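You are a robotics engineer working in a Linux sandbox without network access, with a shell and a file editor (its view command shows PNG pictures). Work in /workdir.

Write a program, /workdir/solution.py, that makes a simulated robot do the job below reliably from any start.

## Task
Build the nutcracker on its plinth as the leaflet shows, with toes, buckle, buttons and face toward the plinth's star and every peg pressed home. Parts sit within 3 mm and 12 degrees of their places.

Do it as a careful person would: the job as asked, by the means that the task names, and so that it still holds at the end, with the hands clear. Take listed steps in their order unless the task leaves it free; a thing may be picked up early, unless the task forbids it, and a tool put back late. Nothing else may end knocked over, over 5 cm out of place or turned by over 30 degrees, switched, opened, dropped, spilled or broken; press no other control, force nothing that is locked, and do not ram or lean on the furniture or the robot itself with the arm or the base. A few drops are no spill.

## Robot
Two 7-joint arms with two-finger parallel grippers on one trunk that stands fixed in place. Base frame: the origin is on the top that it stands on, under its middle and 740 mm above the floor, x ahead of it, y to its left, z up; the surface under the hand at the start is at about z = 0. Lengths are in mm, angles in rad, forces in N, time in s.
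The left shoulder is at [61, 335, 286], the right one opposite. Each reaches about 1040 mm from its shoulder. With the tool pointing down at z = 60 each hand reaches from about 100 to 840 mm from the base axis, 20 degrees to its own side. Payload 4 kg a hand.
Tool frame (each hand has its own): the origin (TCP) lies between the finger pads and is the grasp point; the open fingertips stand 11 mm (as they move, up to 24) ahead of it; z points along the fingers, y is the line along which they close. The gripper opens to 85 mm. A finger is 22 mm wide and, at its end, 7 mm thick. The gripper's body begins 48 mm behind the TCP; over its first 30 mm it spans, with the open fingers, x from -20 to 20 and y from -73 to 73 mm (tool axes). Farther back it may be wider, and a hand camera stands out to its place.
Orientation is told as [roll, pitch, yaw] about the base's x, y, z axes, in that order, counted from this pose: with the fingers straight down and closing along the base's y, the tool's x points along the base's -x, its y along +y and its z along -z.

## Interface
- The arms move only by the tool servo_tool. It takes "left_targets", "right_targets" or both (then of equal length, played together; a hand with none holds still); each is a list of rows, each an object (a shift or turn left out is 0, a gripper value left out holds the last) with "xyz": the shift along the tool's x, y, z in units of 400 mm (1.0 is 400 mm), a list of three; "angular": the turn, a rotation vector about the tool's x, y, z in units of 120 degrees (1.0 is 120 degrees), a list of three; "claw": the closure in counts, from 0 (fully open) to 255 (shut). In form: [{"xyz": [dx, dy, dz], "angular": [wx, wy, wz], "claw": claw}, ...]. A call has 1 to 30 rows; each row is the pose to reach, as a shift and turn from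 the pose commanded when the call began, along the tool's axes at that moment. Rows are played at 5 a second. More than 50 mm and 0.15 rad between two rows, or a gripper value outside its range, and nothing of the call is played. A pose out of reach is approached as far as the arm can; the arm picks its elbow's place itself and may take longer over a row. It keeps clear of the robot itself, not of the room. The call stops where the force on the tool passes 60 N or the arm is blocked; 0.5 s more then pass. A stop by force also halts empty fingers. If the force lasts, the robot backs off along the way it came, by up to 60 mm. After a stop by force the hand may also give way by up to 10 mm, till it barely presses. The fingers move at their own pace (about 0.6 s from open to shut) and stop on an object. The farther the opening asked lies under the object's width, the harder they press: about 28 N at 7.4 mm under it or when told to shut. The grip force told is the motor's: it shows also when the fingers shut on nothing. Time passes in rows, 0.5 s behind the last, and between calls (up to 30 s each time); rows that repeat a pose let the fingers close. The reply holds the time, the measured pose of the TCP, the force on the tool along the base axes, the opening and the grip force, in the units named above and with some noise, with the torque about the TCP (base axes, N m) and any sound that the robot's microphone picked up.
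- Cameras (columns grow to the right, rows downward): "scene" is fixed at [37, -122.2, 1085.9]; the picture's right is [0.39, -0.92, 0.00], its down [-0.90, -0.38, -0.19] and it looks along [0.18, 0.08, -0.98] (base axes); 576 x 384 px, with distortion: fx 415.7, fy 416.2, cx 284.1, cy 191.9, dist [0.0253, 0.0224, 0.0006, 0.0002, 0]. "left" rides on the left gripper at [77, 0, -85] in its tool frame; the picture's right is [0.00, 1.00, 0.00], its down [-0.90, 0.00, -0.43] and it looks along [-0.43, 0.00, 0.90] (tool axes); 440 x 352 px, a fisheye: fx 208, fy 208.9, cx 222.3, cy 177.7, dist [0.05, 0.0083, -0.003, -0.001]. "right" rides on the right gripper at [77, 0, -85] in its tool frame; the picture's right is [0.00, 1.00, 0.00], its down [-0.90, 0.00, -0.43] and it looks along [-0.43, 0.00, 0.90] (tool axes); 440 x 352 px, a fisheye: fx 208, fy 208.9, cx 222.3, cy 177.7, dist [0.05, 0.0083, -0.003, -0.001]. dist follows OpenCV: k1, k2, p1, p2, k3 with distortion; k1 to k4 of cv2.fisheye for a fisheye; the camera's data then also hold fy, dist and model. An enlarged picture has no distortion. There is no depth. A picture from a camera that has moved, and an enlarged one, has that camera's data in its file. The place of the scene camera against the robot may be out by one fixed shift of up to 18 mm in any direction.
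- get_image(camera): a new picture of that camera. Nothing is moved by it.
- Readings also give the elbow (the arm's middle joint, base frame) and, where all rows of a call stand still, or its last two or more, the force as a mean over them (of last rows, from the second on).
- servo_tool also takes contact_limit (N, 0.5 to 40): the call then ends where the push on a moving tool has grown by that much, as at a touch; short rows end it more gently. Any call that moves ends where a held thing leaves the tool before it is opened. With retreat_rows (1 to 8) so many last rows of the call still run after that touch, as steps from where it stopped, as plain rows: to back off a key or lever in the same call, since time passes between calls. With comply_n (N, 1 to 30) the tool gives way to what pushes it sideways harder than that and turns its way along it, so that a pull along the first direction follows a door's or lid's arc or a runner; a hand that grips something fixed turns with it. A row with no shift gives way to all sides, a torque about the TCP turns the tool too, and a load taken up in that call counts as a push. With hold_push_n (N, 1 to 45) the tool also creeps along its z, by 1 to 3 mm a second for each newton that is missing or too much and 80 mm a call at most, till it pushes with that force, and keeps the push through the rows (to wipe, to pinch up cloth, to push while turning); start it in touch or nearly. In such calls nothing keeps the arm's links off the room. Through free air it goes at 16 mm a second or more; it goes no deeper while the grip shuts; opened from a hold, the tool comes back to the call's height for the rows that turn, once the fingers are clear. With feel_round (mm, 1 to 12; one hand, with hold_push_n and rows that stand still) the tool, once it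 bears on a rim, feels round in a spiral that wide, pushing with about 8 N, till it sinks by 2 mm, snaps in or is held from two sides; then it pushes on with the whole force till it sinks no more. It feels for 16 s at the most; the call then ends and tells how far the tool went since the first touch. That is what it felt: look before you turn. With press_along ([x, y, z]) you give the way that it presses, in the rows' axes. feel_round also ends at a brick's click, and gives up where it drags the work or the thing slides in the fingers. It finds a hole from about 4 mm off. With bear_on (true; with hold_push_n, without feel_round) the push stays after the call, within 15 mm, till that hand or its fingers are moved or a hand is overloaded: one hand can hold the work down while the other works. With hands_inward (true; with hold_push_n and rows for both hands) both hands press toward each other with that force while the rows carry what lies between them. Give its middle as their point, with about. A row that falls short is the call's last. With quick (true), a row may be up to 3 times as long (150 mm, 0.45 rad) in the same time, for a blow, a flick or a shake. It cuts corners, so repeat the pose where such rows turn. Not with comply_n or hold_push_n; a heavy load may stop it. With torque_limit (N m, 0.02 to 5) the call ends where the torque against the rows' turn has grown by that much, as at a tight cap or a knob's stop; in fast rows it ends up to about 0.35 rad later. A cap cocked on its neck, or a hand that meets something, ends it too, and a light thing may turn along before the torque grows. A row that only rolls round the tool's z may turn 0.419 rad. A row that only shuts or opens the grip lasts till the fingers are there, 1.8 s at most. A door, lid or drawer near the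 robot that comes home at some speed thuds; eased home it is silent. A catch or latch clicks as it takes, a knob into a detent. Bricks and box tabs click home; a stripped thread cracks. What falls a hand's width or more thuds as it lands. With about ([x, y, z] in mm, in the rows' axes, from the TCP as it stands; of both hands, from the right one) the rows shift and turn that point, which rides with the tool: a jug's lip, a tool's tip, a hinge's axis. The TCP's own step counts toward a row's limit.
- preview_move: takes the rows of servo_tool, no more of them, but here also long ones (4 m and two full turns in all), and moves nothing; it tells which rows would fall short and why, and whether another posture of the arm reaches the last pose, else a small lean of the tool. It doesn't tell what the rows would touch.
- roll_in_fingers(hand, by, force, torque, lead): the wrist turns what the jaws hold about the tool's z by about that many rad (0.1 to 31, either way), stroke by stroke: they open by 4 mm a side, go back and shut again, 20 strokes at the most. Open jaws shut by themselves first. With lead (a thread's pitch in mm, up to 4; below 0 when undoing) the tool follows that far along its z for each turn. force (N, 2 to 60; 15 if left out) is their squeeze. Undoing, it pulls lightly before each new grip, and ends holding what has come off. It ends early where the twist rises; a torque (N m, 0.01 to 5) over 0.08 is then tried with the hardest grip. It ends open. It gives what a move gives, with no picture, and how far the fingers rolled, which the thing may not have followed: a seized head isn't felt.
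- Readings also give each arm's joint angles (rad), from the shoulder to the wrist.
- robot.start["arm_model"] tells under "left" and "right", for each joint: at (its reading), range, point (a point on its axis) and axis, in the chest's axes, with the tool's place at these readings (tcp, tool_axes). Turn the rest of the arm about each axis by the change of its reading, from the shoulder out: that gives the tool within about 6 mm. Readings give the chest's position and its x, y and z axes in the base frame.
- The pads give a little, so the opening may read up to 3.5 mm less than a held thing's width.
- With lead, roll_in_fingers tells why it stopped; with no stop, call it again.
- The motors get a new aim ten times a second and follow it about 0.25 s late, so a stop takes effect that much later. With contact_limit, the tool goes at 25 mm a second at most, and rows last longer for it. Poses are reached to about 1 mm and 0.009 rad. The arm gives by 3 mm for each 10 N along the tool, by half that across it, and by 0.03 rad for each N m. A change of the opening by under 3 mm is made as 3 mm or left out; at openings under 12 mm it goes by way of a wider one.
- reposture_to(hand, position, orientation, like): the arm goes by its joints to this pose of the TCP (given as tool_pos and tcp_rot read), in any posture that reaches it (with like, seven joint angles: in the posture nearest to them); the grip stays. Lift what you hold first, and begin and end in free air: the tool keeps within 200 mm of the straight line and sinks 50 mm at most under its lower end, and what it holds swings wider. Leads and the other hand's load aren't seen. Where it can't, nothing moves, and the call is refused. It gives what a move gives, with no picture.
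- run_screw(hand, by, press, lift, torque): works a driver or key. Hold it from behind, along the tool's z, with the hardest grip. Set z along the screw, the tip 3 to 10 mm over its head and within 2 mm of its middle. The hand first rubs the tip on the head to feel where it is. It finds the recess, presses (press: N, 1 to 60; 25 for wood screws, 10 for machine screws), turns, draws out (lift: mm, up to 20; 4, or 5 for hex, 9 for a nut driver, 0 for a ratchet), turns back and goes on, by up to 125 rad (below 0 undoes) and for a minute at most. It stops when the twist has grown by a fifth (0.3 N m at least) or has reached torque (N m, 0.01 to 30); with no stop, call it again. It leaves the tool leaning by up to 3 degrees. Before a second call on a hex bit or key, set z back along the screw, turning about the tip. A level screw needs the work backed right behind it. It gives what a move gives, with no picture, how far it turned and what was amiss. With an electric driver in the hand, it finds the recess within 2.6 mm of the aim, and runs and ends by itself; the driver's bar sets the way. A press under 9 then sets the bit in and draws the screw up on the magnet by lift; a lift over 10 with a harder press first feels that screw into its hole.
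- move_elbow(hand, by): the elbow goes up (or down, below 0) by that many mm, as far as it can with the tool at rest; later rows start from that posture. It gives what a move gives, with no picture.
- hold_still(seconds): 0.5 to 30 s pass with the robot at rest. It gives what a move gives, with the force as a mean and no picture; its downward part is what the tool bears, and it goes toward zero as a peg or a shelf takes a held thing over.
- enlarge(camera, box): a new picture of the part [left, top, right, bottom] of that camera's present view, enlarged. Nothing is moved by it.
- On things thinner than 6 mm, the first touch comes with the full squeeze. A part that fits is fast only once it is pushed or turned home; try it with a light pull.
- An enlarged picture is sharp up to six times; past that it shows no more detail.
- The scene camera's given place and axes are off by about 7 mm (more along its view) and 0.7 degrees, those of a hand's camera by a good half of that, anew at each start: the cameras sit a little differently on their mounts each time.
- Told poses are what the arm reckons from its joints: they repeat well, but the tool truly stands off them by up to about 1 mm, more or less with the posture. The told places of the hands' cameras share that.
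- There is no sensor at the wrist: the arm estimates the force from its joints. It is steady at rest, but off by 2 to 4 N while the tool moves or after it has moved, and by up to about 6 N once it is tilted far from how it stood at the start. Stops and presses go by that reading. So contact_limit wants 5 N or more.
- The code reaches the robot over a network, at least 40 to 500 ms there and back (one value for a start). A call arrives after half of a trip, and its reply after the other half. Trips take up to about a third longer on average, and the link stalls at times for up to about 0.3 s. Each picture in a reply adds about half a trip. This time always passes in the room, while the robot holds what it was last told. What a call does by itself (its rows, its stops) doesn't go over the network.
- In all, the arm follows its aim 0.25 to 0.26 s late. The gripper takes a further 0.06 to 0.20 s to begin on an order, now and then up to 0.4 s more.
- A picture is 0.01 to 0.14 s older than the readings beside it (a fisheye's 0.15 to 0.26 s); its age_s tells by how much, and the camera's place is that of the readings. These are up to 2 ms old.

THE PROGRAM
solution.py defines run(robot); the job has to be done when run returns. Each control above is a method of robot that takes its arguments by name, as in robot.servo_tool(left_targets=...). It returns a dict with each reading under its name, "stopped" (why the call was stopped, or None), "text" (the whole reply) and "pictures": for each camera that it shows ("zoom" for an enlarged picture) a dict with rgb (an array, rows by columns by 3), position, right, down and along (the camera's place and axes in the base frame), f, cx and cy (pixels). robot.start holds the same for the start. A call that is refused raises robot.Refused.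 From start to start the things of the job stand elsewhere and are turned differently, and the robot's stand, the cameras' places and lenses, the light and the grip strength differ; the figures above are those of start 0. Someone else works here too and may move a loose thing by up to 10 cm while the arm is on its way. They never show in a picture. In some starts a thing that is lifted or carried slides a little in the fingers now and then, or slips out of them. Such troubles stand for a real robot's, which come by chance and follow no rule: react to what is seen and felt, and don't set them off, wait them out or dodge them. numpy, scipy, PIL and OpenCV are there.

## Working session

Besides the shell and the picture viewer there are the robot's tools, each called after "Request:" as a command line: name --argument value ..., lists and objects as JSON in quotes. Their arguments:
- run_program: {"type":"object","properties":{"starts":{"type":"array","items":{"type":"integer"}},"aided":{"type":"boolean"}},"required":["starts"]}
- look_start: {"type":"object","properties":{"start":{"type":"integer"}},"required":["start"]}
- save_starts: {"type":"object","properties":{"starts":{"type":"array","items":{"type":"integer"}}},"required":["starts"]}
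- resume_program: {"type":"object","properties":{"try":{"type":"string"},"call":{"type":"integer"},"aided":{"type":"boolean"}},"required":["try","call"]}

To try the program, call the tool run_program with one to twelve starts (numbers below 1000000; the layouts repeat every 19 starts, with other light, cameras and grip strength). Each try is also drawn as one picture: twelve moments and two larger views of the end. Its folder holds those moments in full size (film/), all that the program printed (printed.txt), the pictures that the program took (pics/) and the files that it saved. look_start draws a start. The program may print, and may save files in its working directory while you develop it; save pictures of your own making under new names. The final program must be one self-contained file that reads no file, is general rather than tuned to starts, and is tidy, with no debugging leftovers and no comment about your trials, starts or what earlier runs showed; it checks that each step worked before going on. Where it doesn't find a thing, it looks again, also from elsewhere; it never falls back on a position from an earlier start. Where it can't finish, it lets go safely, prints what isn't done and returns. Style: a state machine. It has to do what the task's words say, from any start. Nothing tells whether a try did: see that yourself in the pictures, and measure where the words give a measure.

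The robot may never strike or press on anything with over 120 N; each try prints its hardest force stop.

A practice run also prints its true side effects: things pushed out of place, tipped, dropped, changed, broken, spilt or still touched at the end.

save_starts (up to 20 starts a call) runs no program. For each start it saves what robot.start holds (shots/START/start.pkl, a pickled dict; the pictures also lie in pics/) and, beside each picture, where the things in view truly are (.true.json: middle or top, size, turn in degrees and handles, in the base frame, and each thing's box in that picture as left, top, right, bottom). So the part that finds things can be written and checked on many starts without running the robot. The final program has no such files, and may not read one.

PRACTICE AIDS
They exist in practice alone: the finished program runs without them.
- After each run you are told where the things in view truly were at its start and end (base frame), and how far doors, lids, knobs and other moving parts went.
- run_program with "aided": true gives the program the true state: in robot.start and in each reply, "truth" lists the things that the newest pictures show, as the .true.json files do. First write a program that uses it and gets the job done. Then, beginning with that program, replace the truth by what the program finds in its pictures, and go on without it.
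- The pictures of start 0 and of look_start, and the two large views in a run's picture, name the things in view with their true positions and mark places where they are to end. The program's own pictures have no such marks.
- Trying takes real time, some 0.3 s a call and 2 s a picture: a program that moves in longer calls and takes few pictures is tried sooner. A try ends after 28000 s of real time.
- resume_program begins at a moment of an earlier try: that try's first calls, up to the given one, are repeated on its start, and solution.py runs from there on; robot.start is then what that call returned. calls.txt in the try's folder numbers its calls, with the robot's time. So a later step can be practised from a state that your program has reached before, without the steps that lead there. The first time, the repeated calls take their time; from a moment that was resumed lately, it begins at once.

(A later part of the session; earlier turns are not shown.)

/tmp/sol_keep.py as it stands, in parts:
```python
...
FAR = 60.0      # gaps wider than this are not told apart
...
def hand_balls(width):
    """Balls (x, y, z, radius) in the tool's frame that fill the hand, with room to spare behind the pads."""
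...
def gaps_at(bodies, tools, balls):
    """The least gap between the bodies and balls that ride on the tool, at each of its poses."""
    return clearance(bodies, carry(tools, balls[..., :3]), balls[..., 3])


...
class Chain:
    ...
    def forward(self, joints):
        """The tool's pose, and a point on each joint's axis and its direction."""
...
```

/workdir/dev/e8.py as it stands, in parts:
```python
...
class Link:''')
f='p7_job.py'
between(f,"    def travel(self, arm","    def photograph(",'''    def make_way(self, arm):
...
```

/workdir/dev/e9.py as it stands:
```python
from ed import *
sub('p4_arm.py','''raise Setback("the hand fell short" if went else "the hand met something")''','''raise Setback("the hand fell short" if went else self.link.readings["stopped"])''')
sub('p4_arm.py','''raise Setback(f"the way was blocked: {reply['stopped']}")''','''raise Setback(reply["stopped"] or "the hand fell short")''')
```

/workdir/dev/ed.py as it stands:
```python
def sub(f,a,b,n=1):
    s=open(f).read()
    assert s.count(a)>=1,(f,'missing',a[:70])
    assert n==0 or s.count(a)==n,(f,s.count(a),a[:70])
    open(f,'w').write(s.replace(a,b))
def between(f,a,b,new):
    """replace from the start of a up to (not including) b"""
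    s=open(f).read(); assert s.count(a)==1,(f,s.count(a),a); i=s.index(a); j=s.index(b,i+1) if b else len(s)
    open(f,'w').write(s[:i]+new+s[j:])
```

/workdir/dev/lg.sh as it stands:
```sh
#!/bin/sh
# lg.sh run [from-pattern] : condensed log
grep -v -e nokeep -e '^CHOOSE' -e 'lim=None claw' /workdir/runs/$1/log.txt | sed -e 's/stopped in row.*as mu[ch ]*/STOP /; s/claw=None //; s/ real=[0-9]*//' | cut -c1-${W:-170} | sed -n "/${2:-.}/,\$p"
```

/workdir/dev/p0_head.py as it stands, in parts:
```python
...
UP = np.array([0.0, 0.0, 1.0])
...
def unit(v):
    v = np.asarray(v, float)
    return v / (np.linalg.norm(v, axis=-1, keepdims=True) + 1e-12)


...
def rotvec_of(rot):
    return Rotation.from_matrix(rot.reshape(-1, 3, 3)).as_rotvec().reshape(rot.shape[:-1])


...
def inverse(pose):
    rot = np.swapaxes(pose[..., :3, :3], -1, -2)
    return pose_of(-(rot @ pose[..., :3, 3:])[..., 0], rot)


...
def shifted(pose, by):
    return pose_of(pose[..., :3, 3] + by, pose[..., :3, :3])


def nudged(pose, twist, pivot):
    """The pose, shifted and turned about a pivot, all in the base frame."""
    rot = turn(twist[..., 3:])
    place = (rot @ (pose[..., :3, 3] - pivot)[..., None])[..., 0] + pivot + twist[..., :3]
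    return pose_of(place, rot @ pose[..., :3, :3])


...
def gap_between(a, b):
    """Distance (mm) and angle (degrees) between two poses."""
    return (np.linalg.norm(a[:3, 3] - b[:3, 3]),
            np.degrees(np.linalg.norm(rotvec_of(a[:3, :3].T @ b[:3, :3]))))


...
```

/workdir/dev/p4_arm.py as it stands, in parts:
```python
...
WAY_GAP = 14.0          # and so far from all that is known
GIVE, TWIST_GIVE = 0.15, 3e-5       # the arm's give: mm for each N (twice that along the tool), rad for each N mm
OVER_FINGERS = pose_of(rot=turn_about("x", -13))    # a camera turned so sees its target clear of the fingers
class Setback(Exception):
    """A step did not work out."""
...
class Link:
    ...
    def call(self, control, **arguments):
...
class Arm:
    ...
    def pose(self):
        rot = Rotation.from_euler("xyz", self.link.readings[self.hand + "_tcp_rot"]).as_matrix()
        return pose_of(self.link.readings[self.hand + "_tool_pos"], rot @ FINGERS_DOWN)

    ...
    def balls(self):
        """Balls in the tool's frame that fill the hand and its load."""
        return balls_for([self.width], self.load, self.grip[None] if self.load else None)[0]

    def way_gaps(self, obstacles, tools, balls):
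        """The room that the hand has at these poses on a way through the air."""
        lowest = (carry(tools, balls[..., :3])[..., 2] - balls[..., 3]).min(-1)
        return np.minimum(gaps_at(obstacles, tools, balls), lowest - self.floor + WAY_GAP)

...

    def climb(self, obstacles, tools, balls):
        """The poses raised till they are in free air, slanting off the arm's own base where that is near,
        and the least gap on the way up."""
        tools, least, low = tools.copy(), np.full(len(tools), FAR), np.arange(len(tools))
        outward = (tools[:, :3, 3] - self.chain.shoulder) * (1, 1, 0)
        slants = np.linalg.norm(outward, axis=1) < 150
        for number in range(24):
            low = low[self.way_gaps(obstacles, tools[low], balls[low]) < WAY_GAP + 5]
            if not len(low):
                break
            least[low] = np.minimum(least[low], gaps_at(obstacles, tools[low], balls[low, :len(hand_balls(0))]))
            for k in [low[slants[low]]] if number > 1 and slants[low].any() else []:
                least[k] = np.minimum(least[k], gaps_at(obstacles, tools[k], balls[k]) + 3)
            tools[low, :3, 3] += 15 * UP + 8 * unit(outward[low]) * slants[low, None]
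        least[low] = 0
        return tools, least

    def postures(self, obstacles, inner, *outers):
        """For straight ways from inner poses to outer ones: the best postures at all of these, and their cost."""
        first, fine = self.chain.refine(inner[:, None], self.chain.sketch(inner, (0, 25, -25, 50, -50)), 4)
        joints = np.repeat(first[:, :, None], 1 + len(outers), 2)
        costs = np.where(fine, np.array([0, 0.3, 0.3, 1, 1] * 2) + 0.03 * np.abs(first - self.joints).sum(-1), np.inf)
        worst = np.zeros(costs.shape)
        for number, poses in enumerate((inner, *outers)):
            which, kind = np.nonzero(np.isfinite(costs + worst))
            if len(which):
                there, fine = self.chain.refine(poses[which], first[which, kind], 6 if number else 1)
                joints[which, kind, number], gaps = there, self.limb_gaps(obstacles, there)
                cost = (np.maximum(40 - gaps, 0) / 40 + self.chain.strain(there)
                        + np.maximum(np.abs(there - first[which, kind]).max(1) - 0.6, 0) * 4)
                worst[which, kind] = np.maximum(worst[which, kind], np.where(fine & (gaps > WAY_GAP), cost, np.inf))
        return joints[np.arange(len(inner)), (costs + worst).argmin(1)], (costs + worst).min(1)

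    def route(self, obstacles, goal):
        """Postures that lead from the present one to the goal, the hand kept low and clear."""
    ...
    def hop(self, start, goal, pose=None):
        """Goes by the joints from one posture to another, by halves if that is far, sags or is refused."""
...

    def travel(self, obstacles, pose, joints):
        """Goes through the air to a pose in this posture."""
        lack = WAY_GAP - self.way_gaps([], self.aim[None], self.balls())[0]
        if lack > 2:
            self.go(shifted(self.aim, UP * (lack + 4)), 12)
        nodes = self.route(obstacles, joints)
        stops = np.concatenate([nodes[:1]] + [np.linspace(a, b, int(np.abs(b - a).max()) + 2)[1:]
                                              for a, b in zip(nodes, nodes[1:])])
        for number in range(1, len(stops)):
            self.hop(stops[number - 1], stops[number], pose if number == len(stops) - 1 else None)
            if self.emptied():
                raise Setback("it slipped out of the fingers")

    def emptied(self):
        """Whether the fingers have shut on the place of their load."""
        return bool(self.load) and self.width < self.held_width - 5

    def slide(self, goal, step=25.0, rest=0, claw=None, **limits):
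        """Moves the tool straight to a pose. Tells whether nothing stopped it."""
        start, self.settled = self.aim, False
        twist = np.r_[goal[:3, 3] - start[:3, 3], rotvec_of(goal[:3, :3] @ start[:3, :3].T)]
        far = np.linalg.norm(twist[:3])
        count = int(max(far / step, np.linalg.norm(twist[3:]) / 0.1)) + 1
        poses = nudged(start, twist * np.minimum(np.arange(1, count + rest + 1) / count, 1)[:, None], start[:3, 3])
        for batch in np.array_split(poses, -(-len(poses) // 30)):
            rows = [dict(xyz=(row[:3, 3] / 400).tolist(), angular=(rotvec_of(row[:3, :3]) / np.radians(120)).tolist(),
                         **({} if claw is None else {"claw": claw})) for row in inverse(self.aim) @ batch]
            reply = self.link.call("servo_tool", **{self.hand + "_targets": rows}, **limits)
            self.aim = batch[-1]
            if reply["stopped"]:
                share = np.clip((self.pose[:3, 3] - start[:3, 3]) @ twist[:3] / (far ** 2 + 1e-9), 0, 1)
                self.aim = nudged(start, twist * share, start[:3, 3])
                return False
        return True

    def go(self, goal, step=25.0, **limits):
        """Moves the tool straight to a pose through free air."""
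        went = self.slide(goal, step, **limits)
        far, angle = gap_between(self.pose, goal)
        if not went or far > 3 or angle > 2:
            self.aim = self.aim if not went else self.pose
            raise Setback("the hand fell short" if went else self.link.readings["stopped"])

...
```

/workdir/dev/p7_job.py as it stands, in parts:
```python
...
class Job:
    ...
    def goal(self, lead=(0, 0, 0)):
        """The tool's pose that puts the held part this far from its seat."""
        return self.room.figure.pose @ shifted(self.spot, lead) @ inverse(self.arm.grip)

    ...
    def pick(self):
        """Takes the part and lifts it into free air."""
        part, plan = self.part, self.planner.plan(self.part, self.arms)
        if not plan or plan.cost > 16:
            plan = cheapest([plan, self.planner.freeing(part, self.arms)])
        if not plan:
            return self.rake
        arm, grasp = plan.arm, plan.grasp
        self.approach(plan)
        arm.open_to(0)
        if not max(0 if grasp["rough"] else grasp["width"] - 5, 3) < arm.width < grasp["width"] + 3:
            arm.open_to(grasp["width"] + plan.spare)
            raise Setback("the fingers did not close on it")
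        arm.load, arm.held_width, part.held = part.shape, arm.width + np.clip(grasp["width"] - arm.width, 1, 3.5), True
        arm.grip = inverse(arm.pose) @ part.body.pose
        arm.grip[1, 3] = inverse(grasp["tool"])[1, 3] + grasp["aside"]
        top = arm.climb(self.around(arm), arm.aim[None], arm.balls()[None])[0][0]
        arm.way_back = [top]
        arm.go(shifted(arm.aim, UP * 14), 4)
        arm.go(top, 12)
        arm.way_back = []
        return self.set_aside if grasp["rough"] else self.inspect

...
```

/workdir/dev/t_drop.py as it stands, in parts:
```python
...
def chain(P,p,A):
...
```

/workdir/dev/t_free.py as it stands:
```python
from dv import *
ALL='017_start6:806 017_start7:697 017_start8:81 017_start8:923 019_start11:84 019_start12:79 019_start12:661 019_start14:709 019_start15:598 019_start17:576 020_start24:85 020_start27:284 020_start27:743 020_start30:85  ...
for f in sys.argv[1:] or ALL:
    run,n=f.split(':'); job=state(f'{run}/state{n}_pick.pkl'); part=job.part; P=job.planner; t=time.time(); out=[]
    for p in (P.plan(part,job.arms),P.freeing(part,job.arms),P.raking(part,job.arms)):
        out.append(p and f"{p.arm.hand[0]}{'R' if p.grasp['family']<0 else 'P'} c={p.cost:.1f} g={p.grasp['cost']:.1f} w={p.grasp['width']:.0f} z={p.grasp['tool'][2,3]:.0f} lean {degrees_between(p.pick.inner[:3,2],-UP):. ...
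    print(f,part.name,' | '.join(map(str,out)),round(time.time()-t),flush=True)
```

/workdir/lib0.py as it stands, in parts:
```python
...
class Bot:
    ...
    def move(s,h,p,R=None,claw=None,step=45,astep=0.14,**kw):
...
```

```bash
cd /workdir/dev; cat > e10.py <<'E'
from ed import *
f='p4_arm.py'
between(f,"    def travel(self","    def emptied(",'''    def glide(self, start, goal, pose=None):
        """Goes the way of a hop so slowly that a load which slips out does not roll far.
        Where the wrist is nearly straight, only a hop keeps to the posture."""
        if start[5] * goal[5] < 0 or min(abs(start[5]), abs(goal[5])) < 0.25:
            return self.hop(start, goal, pose)
        ends = np.array([self.aim, self.chain.forward(goal)[0] if pose is None else pose])
        far, angle = gap_between(*ends @ self.grip)
        count = int(max(far / CARRY_STEP, angle / 4, 8 * np.abs(goal - start).max())) + 1
        if not self.play(np.concatenate([self.chain.forward(np.linspace(start, goal, count + 1)[1:-1])[0], ends[1:]])):
            self.aim = self.pose
            raise Setback(self.link.readings["stopped"])
        if np.abs(self.joints - goal).max() > 0.12 or gap_between(self.pose, self.aim)[0] > 3:
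            self.aim = self.pose
            self.hop(self.joints, goal, ends[1])

    def travel(self, obstacles, pose, joints):
        """Goes through the air to a pose in this posture."""
        lack = WAY_GAP - self.way_gaps([], self.aim[None], self.balls())[0]
        if lack > 2:
            self.go(shifted(self.aim, UP * (lack + 4)), 12)
        nodes, (move, span) = self.route(obstacles, joints), (self.glide, 0.5) if self.load else (self.hop, 1.0)
        stops = np.concatenate([nodes[:1]] + [np.linspace(a, b, int(np.abs(b - a).max() / span) + 2)[1:]
                                              for a, b in zip(nodes, nodes[1:])])
        for number in range(1, len(stops)):
            move(stops[number - 1], stops[number], pose if number == len(stops) - 1 else None)
            if self.emptied():
                raise Setback("it slipped out of the fingers")

''')
between(f,"    def slide(self","    def go(self",'''    def play(self, poses, claw=None, **limits):
        """Moves the tool through poses, a row for each. Tells whether nothing stopped it."""
        self.settled = False
        for batch in np.array_split(poses, -(-len(poses) // 30)):
            rows = [dict(xyz=(row[:3, 3] / 400).tolist(), angular=(rotvec_of(row[:3, :3]) / np.radians(120)).tolist(),
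                         **({} if claw is None else {"claw": claw})) for row in inverse(self.aim) @ batch]
            reply = self.link.call("servo_tool", **{self.hand + "_targets": rows}, **limits)
            self.aim = batch[-1]
            if reply["stopped"]:
                return False
        return True

    def slide(self, goal, step=25.0, rest=0, **options):
        """Moves the tool straight to a pose. Tells whether nothing stopped it."""
        start = self.aim
        twist = np.r_[goal[:3, 3] - start[:3, 3], rotvec_of(goal[:3, :3] @ start[:3, :3].T)]
        far = np.linalg.norm(twist[:3])
        count = int(max(far / step, np.linalg.norm(twist[3:]) / 0.1)) + 1
        shares = np.minimum(np.arange(1, count + rest + 1) / count, 1)
        if self.play(nudged(start, twist * shares[:, None], start[:3, 3]), **options):
            return True
        share = np.clip((self.pose[:3, 3] - start[:3, 3]) @ twist[:3] / (far ** 2 + 1e-9), 0, 1)
        self.aim = nudged(start, twist * share, start[:3, 3])
        return False

''')
sub(f,'''GIVE, TWIST_GIVE =''','''CARRY_STEP = 8.0        # how far a load moves in one row
GIVE, TWIST_GIVE =''')
between(f,"    def climb(self","    def postures(",'''    def slants(self, obstacles, tools, balls):
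        """For each pose, the level way off the arm's own base or off a wall, or zeros where neither is near."""
        places = tools[:, :3, 3] * (1, 1, 0)
        outward = places - self.chain.shoulder * (1, 1, 0)
        walled = gaps_at(obstacles, shifted(tools, UP * 1200), balls) < WAY_GAP + 5
        return (unit(outward) * (np.linalg.norm(outward, axis=1) < 150)[:, None]
                + unit((300, 0, 0) - places) * walled[:, None])

    def climb(self, obstacles, tools, balls):
        """The poses raised, aslant where need be, till they are in free air, and the least gap on the way up."""
        tools, least, low = tools.copy(), np.full(len(tools), FAR), np.arange(len(tools))
        slants = self.slants(obstacles, tools, balls)
        for number in range(24):
            low = low[self.way_gaps(obstacles, tools[low], balls[low]) < WAY_GAP + 5]
            if not len(low):
                break
            least[low] = np.minimum(least[low], gaps_at(obstacles, tools[low], balls[low, :len(hand_balls(0))]))
            aslant = low[slants[low].any(1)]
            if number > 1 and len(aslant):
                least[aslant] = np.minimum(least[aslant], gaps_at(obstacles, tools[aslant], balls[aslant]) + 3)
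            tools[low, :3, 3] += 15 * UP + 8 * slants[low]
        least[low] = 0
        return tools, least

''')
sub('p7_job.py',"        arm.go(top, 12)\n","        arm.go(top, CARRY_STEP)\n")
E
python3 e10.py; grep -n "def unit" -A4 p0_head.py; grep -n "def gap_between" -A5 p0_head.py; python3 t_free.py 023_start44:992 020_start36:597; W=150 ./lg.sh 023_start51 'LOCATE drum' | sed -n '1,/PICK drum/p' | cut -c1-130; W=150 ./lg.sh 023_start45 'LOCATE staff' | sed -n '1,/PICK staff/p' | cut -c1-130
```

```text
20:def unit(v):
21-    v = np.asarray(v, float)
22-    return v / (np.linalg.norm(v, axis=-1, keepdims=True) + 1e-12)
23-
24-
70:def gap_between(a, b):
71-    """Distance (mm) and angle (degrees) between two poses."""
72-    return (np.linalg.norm(a[:3, 3] - b[:3, 3]),
73-            np.degrees(np.linalg.norm(rotvec_of(a[:3, :3].T @ b[:3, :3]))))
74-
75-
023_start44:992 plume None | None | None 1
020_start36:597 plume rP c=18.5 g=3.0 w=15 z=12 lean 29 | rP c=10.9 g=3.0 w=15 z=12 lean 29 | rR c=11.3 g=4.6 w=31 z=20 lean 40 11
LOCATE drum #189 t=287
   pin o017 None [510.1 458.   15.2] tilt 48 
RECOVER drum #197 t=302 it is not where it was seen
SURVEY drum #197 t=302
TAKE_STOCK drum #232 t=366
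   [ -50.  765. -705.  565.] figure [336.1 -77.5   0. ] [array([375.1, 200.8,   7.7]), array([ 396.4, -374.7,   36.2])]
   drum [ 749.1 -415.2   14.3] tilt 49; waist [347.5 163.7  26.7] tilt 1; coat [426.7 131.8  34.1] tilt 1; straight arm [ 457.9 -3
LOCATE drum #247 t=393
   pin o021 None [ 757.1 -437.4   15.8] tilt 17 
RECOVER drum #257 t=421 it is not where it was seen
SURVEY drum #257 t=421
TAKE_STOCK drum #292 t=484
   [ -50.  765. -705.  565.] figure [336.6 -77.4  -0.1] [array([375.2, 200.9,   7.4]), array([ 396.9, -376.1,   36. ])]
   drum [ 205.1 -376.4   17.6] tilt 3; waist [346.4 162.6  28. ] tilt 4; coat [425.8 131.1  34.6] tilt 1; straight arm [ 457.1 -36
LOCATE drum #309 t=515
   pin o025 4029.0 [ 205.3 -376.2   21.4] tilt 2 first 0.67/2.0 best[1] 0.67/2.0
PICK drum #316 t=534
LOCATE staff #697 t=1321
   pin o071 None [ 459.1 -403.6   26.8] tilt 98 
RECOVER staff #706 t=1341 it is not where it was seen
SURVEY staff #706 t=1341
TAKE_STOCK staff #742 t=1419
   [ -50.  715. -715.  565.] figure [368.4 -91.6  -0. ] [array([325.3, 194.5,   7.9]), array([ 325. , -370.5,   36.6])]
   staff None
LOCATE staff #758 t=1454
RECOVER staff #758 t=1454 it was not found
SURVEY staff #758 t=1454
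TAKE_STOCK staff #789 t=1515
   [ -50.  715. -715.  565.] figure [368.5 -91.1   0. ] [array([325.4, 194.5,   7.8]), array([ 324.9, -370.8,   36.5])]
   staff [ 384.1 -465.5   96.7] tilt 0
LOCATE staff #807 t=1553
   pin o078 7999.0 [ 384.4 -465.5   95.8] tilt 0 first 0.89/2.2 best[0] 0.89/2.2
PICK staff #814 t=1566
```

```bash
cd /workdir/dev; ls; wc -l p*.py; cat build.sh
```

```text
bak
build.sh
dv.py
e1.py
e10.py
e2.py
e3.py
e4.py
e5.py
e6.py
e7.py
e8.py
e9.py
ed.py
exp3.py
fits.pkl
gmm.py
hooks.py
lab0.pkl
lab0.py
lg.sh
mo.py
old
p0_head.py
p1_solid.py
p1b_parts.py
p1c_tones.py
p2_view.py
p2b_fit.py
p2c_search.py
p3_robot.py
p4_arm.py
p5_room.py
p6_plan.py
p7_job.py
plans0.txt
show.py
t.py
t1.py
t_alt.py
t_bt.py
t_close.py
t_drop.py
t_fol.py
t_free.py
t_high.py
t_loc.py
t_pin.py
t_plan.py
t_room.py
t_self.py
t_stock.py
t_tones.py
tones.pkl
truth_help.py
x_hop.py
    79 p0_head.py
   135 p1_solid.py
   121 p1b_parts.py
    30 p1c_tones.py
   157 p2_view.py
    77 p2b_fit.py
   117 p2c_search.py
   189 p3_robot.py
   346 p4_arm.py
   326 p5_room.py
   376 p6_plan.py
   487 p7_job.py
  2440 total
#!/bin/sh
cd /workdir/dev; cat $(ls p[0-9]*.py | LC_ALL=C sort) > ../solution.py; [ "$1" = final ] || cat hooks.py >> ../solution.py; python3 -m pyflakes ../solution.py 2>/dev/null; python3 -c "compile(open('../solution.py').read(),'s','exec')"; wc -l ../solution.py
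```

```bash
cd /workdir/dev; cat p4_arm.py
```

```text
# ---------------------------------------------------------------- moving an arm

TALL_HEIGHT = 275.0     # a hand on its way stays over the leaflet and the figure till those are found,
LOOSE_HEIGHT = 88.0     # always over any part that may lie or stand about,
WAY_GAP = 14.0          # and so far from all that is known
CARRY_STEP = 8.0        # how far a load moves in one row
GIVE, TWIST_GIVE = 0.15, 3e-5       # the arm's give: mm for each N (twice that along the tool), rad for each N mm
OVER_FINGERS = pose_of(rot=turn_about("x", -13))    # a camera turned so sees its target clear of the fingers


class Setback(Exception):
    """A step did not work out."""


class Refusal(Setback):
    """The robot would not do a call."""


class NoWay(Setback):
    """No way through the air is clear."""


class FigureLost(Setback):
    """The plinth has to be found again."""


def clear_path(nodes, gaps, needed):
    """The shortest chain of these postures from the first to the second that keeps the needed gap, or None."""
    costs = np.linalg.norm((nodes[:, None] - nodes) * (1, 1.5, 1, 1.5, 0.5, 0.7, 0.3), axis=2) + 0.1
    checked = set()
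    for _ in range(400):
        lengths, before = dijkstra(costs, indices=0, return_predecessors=True)
        if np.isinf(lengths[1]):
            break
        path = [1]
        while path[0]:
            path.insert(0, before[path[0]])
        for a, b in zip(path, path[1:]):
            if (a, b) not in checked:
                checked.add((a, b))
                count = int(np.abs(nodes[b] - nodes[a]) @ (25, 30, 20, 25, 15, 15, 6)) + 3
                if gaps(np.linspace(nodes[a], nodes[b], count)).min() < needed:
                    costs[a, b] = costs[b, a] = np.inf
                    break
        else:
            return nodes[path]
    return None


class Link:
    """The robot's controls and its newest readings."""

    def __init__(self, robot):
        self.robot, self.readings, self.snaps = robot, dict(robot.start), 0

    def call(self, control, **arguments):
        try:
            reply = getattr(self.robot, control)(**arguments)
        except self.robot.Refused as refusal:
            raise Refusal(f"{control} was refused: {refusal}") from refusal
        self.readings.update(reply)
        self.snaps += any(sound in str(reply.get("heard")) for sound in ("snap", "click"))
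        return reply


class Arm:
    """One arm with its hand, its camera and what it holds."""

    def __init__(self, link, hand):
        start = link.robot.start
        self.link, self.hand, self.other = link, hand, None
        self.chain = Chain(start["arm_model"][hand], start["chest position"])
        self.mirror = np.array([1, np.sign(self.chain.shoulder[1]), 1])
        self.lens, self.mount, self.calibrated = start["pictures"][hand], CAMERA_MOUNT, False
        self.aim, self.settled, self.way_back = self.pose, True, []
        self.load, self.grip, self.held_width = None, None, 0.0
        self.floor, self.parked, self.random = TALL_HEIGHT, None, np.random.default_rng(1)
        self.refused = np.full((1, 7), np.inf)

    @property
    def pose(self):
        rot = Rotation.from_euler("xyz", self.link.readings[self.hand + "_tcp_rot"]).as_matrix()
        return pose_of(self.link.readings[self.hand + "_tool_pos"], rot @ FINGERS_DOWN)

    @property
    def joints(self):
        return np.array(self.link.readings[self.hand + "_joint angles"])

    @property
    def width(self):
        return float(np.clip(self.link.readings[self.hand + "_grip_width"], 0, 85))

    @property
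    def force(self):
        return np.array(self.link.readings[self.hand + "_force"])

    def bodies(self, joints=None):
        """The hand, the upper arm and the forearm, in the present posture or another."""
        tool, points, _ = self.chain.forward(self.joints if joints is None else joints)
        return [Body(hand_shape(round(self.width)), self.pose if joints is None else tool)] + [
            Body(limb_shape(round(length)), pose_of(points[k], frame_along(points[k + 2] - points[k])))
            for k, length in zip((1, 3), self.chain.lengths)]

    def held(self):
        return [Body(self.load, self.pose @ self.grip)] if self.load else []

    def balls(self):
        """Balls in the tool's frame that fill the hand and its load."""
        return balls_for([self.width], self.load, self.grip[None] if self.load else None)[0]

    def way_gaps(self, obstacles, tools, balls):
        """The room that the hand has at these poses on a way through the air."""
        lowest = (carry(tools, balls[..., :3])[..., 2] - balls[..., 3]).min(-1)
        return np.minimum(gaps_at(obstacles, tools, balls), lowest - self.floor + WAY_GAP)

    def limb_gaps(self, obstacles, joints):
        """The room that the limbs have in these postures; there is none in those that were refused."""
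        unlike = np.abs(joints[:, None] - self.refused)[..., :6].max(2).min(1)
        return np.minimum(self.chain.limb_gaps(obstacles, joints), unlike * 100)

    def posture_gaps(self, obstacles, joints):
        return np.minimum(self.way_gaps(obstacles, self.chain.forward(joints)[0], self.balls()),
                          self.limb_gaps(obstacles, joints))

    def slants(self, obstacles, tools, balls):
        """For each pose, the level way off the arm's own base or off a wall, or zeros where neither is near."""
        places = tools[:, :3, 3] * (1, 1, 0)
        outward = places - self.chain.shoulder * (1, 1, 0)
        walled = gaps_at(obstacles, shifted(tools, UP * 1200), balls) < WAY_GAP + 5
        return (unit(outward) * (np.linalg.norm(outward, axis=1) < 150)[:, None]
                + unit((300, 0, 0) - places) * walled[:, None])

    def climb(self, obstacles, tools, balls):
        """The poses raised, aslant where need be, till they are in free air, and the least gap on the way up."""
        tools, least, low = tools.copy(), np.full(len(tools), FAR), np.arange(len(tools))
        slants = self.slants(obstacles, tools, balls)
        for number in range(24):
            low = low[self.way_gaps(obstacles, tools[low], balls[low]) < WAY_GAP + 5]
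            if not len(low):
                break
            least[low] = np.minimum(least[low], gaps_at(obstacles, tools[low], balls[low, :len(hand_balls(0))]))
            aslant = low[slants[low].any(1)]
            if number > 1 and len(aslant):
                least[aslant] = np.minimum(least[aslant], gaps_at(obstacles, tools[aslant], balls[aslant]) + 3)
            tools[low, :3, 3] += 15 * UP + 8 * slants[low]
        least[low] = 0
        return tools, least

    def postures(self, obstacles, inner, *outers):
        """For straight ways from inner poses to outer ones: the best postures at all of these, and their cost."""
        first, fine = self.chain.refine(inner[:, None], self.chain.sketch(inner, (0, 25, -25, 50, -50)), 4)
        joints = np.repeat(first[:, :, None], 1 + len(outers), 2)
        costs = np.where(fine, np.array([0, 0.3, 0.3, 1, 1] * 2) + 0.03 * np.abs(first - self.joints).sum(-1), np.inf)
        worst = np.zeros(costs.shape)
        for number, poses in enumerate((inner, *outers)):
            which, kind = np.nonzero(np.isfinite(costs + worst))
            if len(which):
                there, fine = self.chain.refine(poses[which], first[which, kind], 6 if number else 1)
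                joints[which, kind, number], gaps = there, self.limb_gaps(obstacles, there)
                cost = (np.maximum(40 - gaps, 0) / 40 + self.chain.strain(there)
                        + np.maximum(np.abs(there - first[which, kind]).max(1) - 0.6, 0) * 4)
                worst[which, kind] = np.maximum(worst[which, kind], np.where(fine & (gaps > WAY_GAP), cost, np.inf))
        return joints[np.arange(len(inner)), (costs + worst).argmin(1)], (costs + worst).min(1)

    def route(self, obstacles, goal):
        """Postures that lead from the present one to the goal, the hand kept low and clear."""
        ends, gaps = np.array([self.joints, goal]), functools.partial(self.posture_gaps, obstacles)
        blends = np.linspace(*ends, 5)
        raised = shifted(self.chain.forward(blends)[0], UP * np.reshape((40, 100, 180, 300), (-1, 1, 1)))
        raised, fine = self.chain.refine(raised, np.broadcast_to(blends, (4, 5, 7)), 8)
        seeds = np.concatenate([raised[fine], blends * (1, 0, 1, 0, 1, 1, 1) + (0, 0, 0, 1.2, 0, 0, 0)])
        for spreads in ((0, 0.2, 0.4, 0.6), (0, 0.1, 0.2, 0.3, 0.5), (0.1, 0.2, 0.4, 0.6, 0.8)):
            others = np.concatenate([seeds + self.random.normal(0, spread, seeds.shape) for spread in spreads])
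            others = others[(self.chain.leeway(others).min(1) > 0.1) & (gaps(others) > WAY_GAP)]
            path = clear_path(np.concatenate([ends, others]), gaps, min(WAY_GAP, gaps(ends).min() - 2))
            if path is not None:
                return path
            seeds = np.concatenate([seeds, ends.repeat(5, 0)])
        raise NoWay("no clear way")

    def hop(self, start, goal, pose=None):
        """Goes by the joints from one posture to another, by halves if that is far, sags or is refused."""
        tools = self.chain.forward(np.linspace(start, goal, 7))[0]
        pose, heights, span = tools[-1] if pose is None else pose, tools[:, 2, 3], np.abs(goal - start).max()
        if span < 1.0 and heights.min() > min(heights[0], heights[-1]) - 25:
            try:
                reply = self.link.call(
                    "reposture_to", hand=self.hand, position=pose[:3, 3].tolist(), like=goal.tolist(),
                    orientation=Rotation.from_matrix(pose[:3, :3] @ FINGERS_DOWN).as_euler("xyz").tolist())
            except Refusal:
                if span < 0.4:
                    self.refused = np.vstack([self.refused, goal])
                    raise
            else:
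                self.aim, self.settled = pose, False
                if reply["stopped"] or gap_between(self.pose, pose)[0] > 5:
                    self.aim = self.pose
                    raise Setback(reply["stopped"] or "the hand fell short")
                return
        self.hop(start, (start + goal) / 2)
        self.hop((start + goal) / 2, goal, pose)

    def glide(self, start, goal, pose=None):
        """Goes the way of a hop so slowly that a load which slips out does not roll far.
        Where the wrist is nearly straight, only a hop keeps to the posture."""
        if start[5] * goal[5] < 0 or min(abs(start[5]), abs(goal[5])) < 0.25:
            return self.hop(start, goal, pose)
        ends = np.array([self.aim, self.chain.forward(goal)[0] if pose is None else pose])
        far, angle = gap_between(*ends @ self.grip)
        count = int(max(far / CARRY_STEP, angle / 4, 8 * np.abs(goal - start).max())) + 1
        if not self.play(np.concatenate([self.chain.forward(np.linspace(start, goal, count + 1)[1:-1])[0], ends[1:]])):
            self.aim = self.pose
            raise Setback(self.link.readings["stopped"])
        if np.abs(self.joints - goal).max() > 0.12 or gap_between(self.pose, self.aim)[0] > 3:
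            self.aim = self.pose
            self.hop(self.joints, goal, ends[1])

    def travel(self, obstacles, pose, joints):
        """Goes through the air to a pose in this posture."""
        lack = WAY_GAP - self.way_gaps([], self.aim[None], self.balls())[0]
        if lack > 2:
            self.go(shifted(self.aim, UP * (lack + 4)), 12)
        nodes, (move, span) = self.route(obstacles, joints), (self.glide, 0.5) if self.load else (self.hop, 1.0)
        stops = np.concatenate([nodes[:1]] + [np.linspace(a, b, int(np.abs(b - a).max() / span) + 2)[1:]
                                              for a, b in zip(nodes, nodes[1:])])
        for number in range(1, len(stops)):
            move(stops[number - 1], stops[number], pose if number == len(stops) - 1 else None)
            if self.emptied():
                raise Setback("it slipped out of the fingers")

    def emptied(self):
        """Whether the fingers have shut on the place of their load."""
        return bool(self.load) and self.width < self.held_width - 5

    def play(self, poses, claw=None, **limits):
        """Moves the tool through poses, a row for each. Tells whether nothing stopped it."""
        self.settled = False
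        for batch in np.array_split(poses, -(-len(poses) // 30)):
            rows = [dict(xyz=(row[:3, 3] / 400).tolist(), angular=(rotvec_of(row[:3, :3]) / np.radians(120)).tolist(),
                         **({} if claw is None else {"claw": claw})) for row in inverse(self.aim) @ batch]
            reply = self.link.call("servo_tool", **{self.hand + "_targets": rows}, **limits)
            self.aim = batch[-1]
            if reply["stopped"]:
                return False
        return True

    def slide(self, goal, step=25.0, rest=0, **options):
        """Moves the tool straight to a pose. Tells whether nothing stopped it."""
        start = self.aim
        twist = np.r_[goal[:3, 3] - start[:3, 3], rotvec_of(goal[:3, :3] @ start[:3, :3].T)]
        far = np.linalg.norm(twist[:3])
        count = int(max(far / step, np.linalg.norm(twist[3:]) / 0.1)) + 1
        shares = np.minimum(np.arange(1, count + rest + 1) / count, 1)
        if self.play(nudged(start, twist * shares[:, None], start[:3, 3]), **options):
            return True
        share = np.clip((self.pose[:3, 3] - start[:3, 3]) @ twist[:3] / (far ** 2 + 1e-9), 0, 1)
        self.aim = nudged(start, twist * share, start[:3, 3])
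        return False

    def go(self, goal, step=25.0, **limits):
        """Moves the tool straight to a pose through free air."""
        went = self.slide(goal, step, **limits)
        far, angle = gap_between(self.pose, goal)
        if not went or far > 3 or angle > 2:
            self.aim = self.aim if not went else self.pose
            raise Setback("the hand fell short" if went else self.link.readings["stopped"])

    def enter(self, goal, step=5.0):
        """Moves gently among things, and remembers the way back."""
        self.way_back.append(self.aim)
        self.go(goal, step, contact_limit=9)

    def push(self, home, point, most):
        """Pushes down toward a pose of the tool, harder by steps, making up for the arm's give and drift under
        a force at a point. Ends at the most force, at somewhat more than a snap took, or past that pose."""
        give = np.r_[GIVE * (UP + home[2, 2] * home[:3, 2]), TWIST_GIVE * np.cross(point - home[:3, 3], UP)]
        snaps, level, unloaded, against = self.link.snaps, self.pose[2, 3], self.force[2], np.zeros(2)
        for _ in range(32):
            force = self.force[2] - unloaded
            if self.link.snaps > snaps:
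                snaps, most = self.link.snaps, max(force, 5) + 7
            if force > most or self.pose[2, 3] < home[2, 3] - 2.5:
                return
            drift = (self.pose - home)[:2, 3]
            level, against = level - 1.2, np.clip(against - 0.6 * (drift - np.clip(drift, -0.3, 0.3)), -6, 6)
            twist = -give * (self.pose[2, 3] - level) / give[2]
            twist[:3] = *twist[:2] + against, level - home[2, 3]
            if not self.slide(nudged(home, twist, home[:3, 3])):
                return

    def withdraw(self):
        while self.way_back:
            self.slide(self.way_back.pop(), 12)

    def relax(self):
        """Stops pushing, without moving."""
        self.slide(self.pose, rest=1)

    def open_to(self, width):
        claw = np.interp(width, (0, 12, 39, 62, 85), (255, 208, 140, 74, 0))
        self.slide(self.aim, rest=3, claw=int(round(claw)))

    def photograph(self, point, radius):
        """An enlarged picture of what lies within a radius of a point."""
        if not self.settled:
            self.link.call("hold_still", seconds=0.5)
            self.settled = True
        local = carry(inverse(self.pose @ self.mount), point)
        off_axis = np.arctan2(np.hypot(*local[:2]), local[2])
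        bent = off_axis * np.polyval([*self.lens["dist"][::-1], 1], off_axis ** 2)
        middle = (self.lens["cx"], self.lens["cy"]) + unit(local[:2]) * bent * self.lens["f"]
        size = np.array(self.lens["rgb"].shape[1::-1])
        half = int(np.clip(self.lens["f"] * np.arctan(radius / np.linalg.norm(local)), size[0] / 12, size[1] / 2 - 1))
        middle = np.clip(np.round(middle), half, size - half).astype(int)
        reply = self.link.call("enlarge", camera=self.hand, box=[*(middle - half).tolist(), *(middle + half).tolist()])
        return View(reply["pictures"]["zoom"], self.pose @ self.mount, self.bodies() + self.other.bodies())

    def vantage(self, obstacles, hiders, target, offsets, costs):
        """The best pose and posture to look at a target from one of these offsets."""
        lines = target + offsets[:, None] * np.linspace(0.09, 1, 24)[:, None]
        costs = np.repeat(costs + np.maximum(12 - clearance(hiders, lines, 0), 0) * 0.5, 12)
        cameras = pose_of(target + offsets, frame_along(-offsets))[:, None] @ pose_of(
            rot=turn_about("z", np.arange(0, 360, 30))) @ OVER_FINGERS
        tools = (cameras @ inverse(self.mount)).reshape(-1, 4, 4)
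        least, best, balls = np.inf, None, np.concatenate([self.balls(), hand_balls(85)])
        for some in np.array_split(np.argsort(costs), len(costs) // 400 + 1):
            some = some[(costs[some] < least - 0.5) & (self.way_gaps(obstacles, tools[some], balls) > WAY_GAP + 10)]
            if len(some):
                joints, strain = self.postures(obstacles, tools[some])
                limbs = limbs_at(self.chain.forward(joints[:, 0])[1])[:, :, None]
                in_sight = np.linalg.norm(limbs - lines[some // 12, None], axis=-1).min((1, 2))
                totals = (costs[some] + strain + 0.15 * np.abs(joints[:, 0] - self.joints).sum(1)
                          + np.maximum(130 - in_sight, 0) / 20)
                if totals.min() < least:
                    least, best = totals.min(), (tools[some[totals.argmin()]], joints[totals.argmin(), 0])
        if not best:
            raise Setback("no place to look from")
        return best


def ways_up(azimuths, elevations):
    """Unit vectors for all pairs of these angles (degrees), with the angles of each."""
    azimuth, elevation = (a.ravel() for a in np.meshgrid(azimuths, elevations))
    return (turn_about("z", azimuth) @ turn_about("y", -elevation))[..., 0], azimuth, elevation
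```

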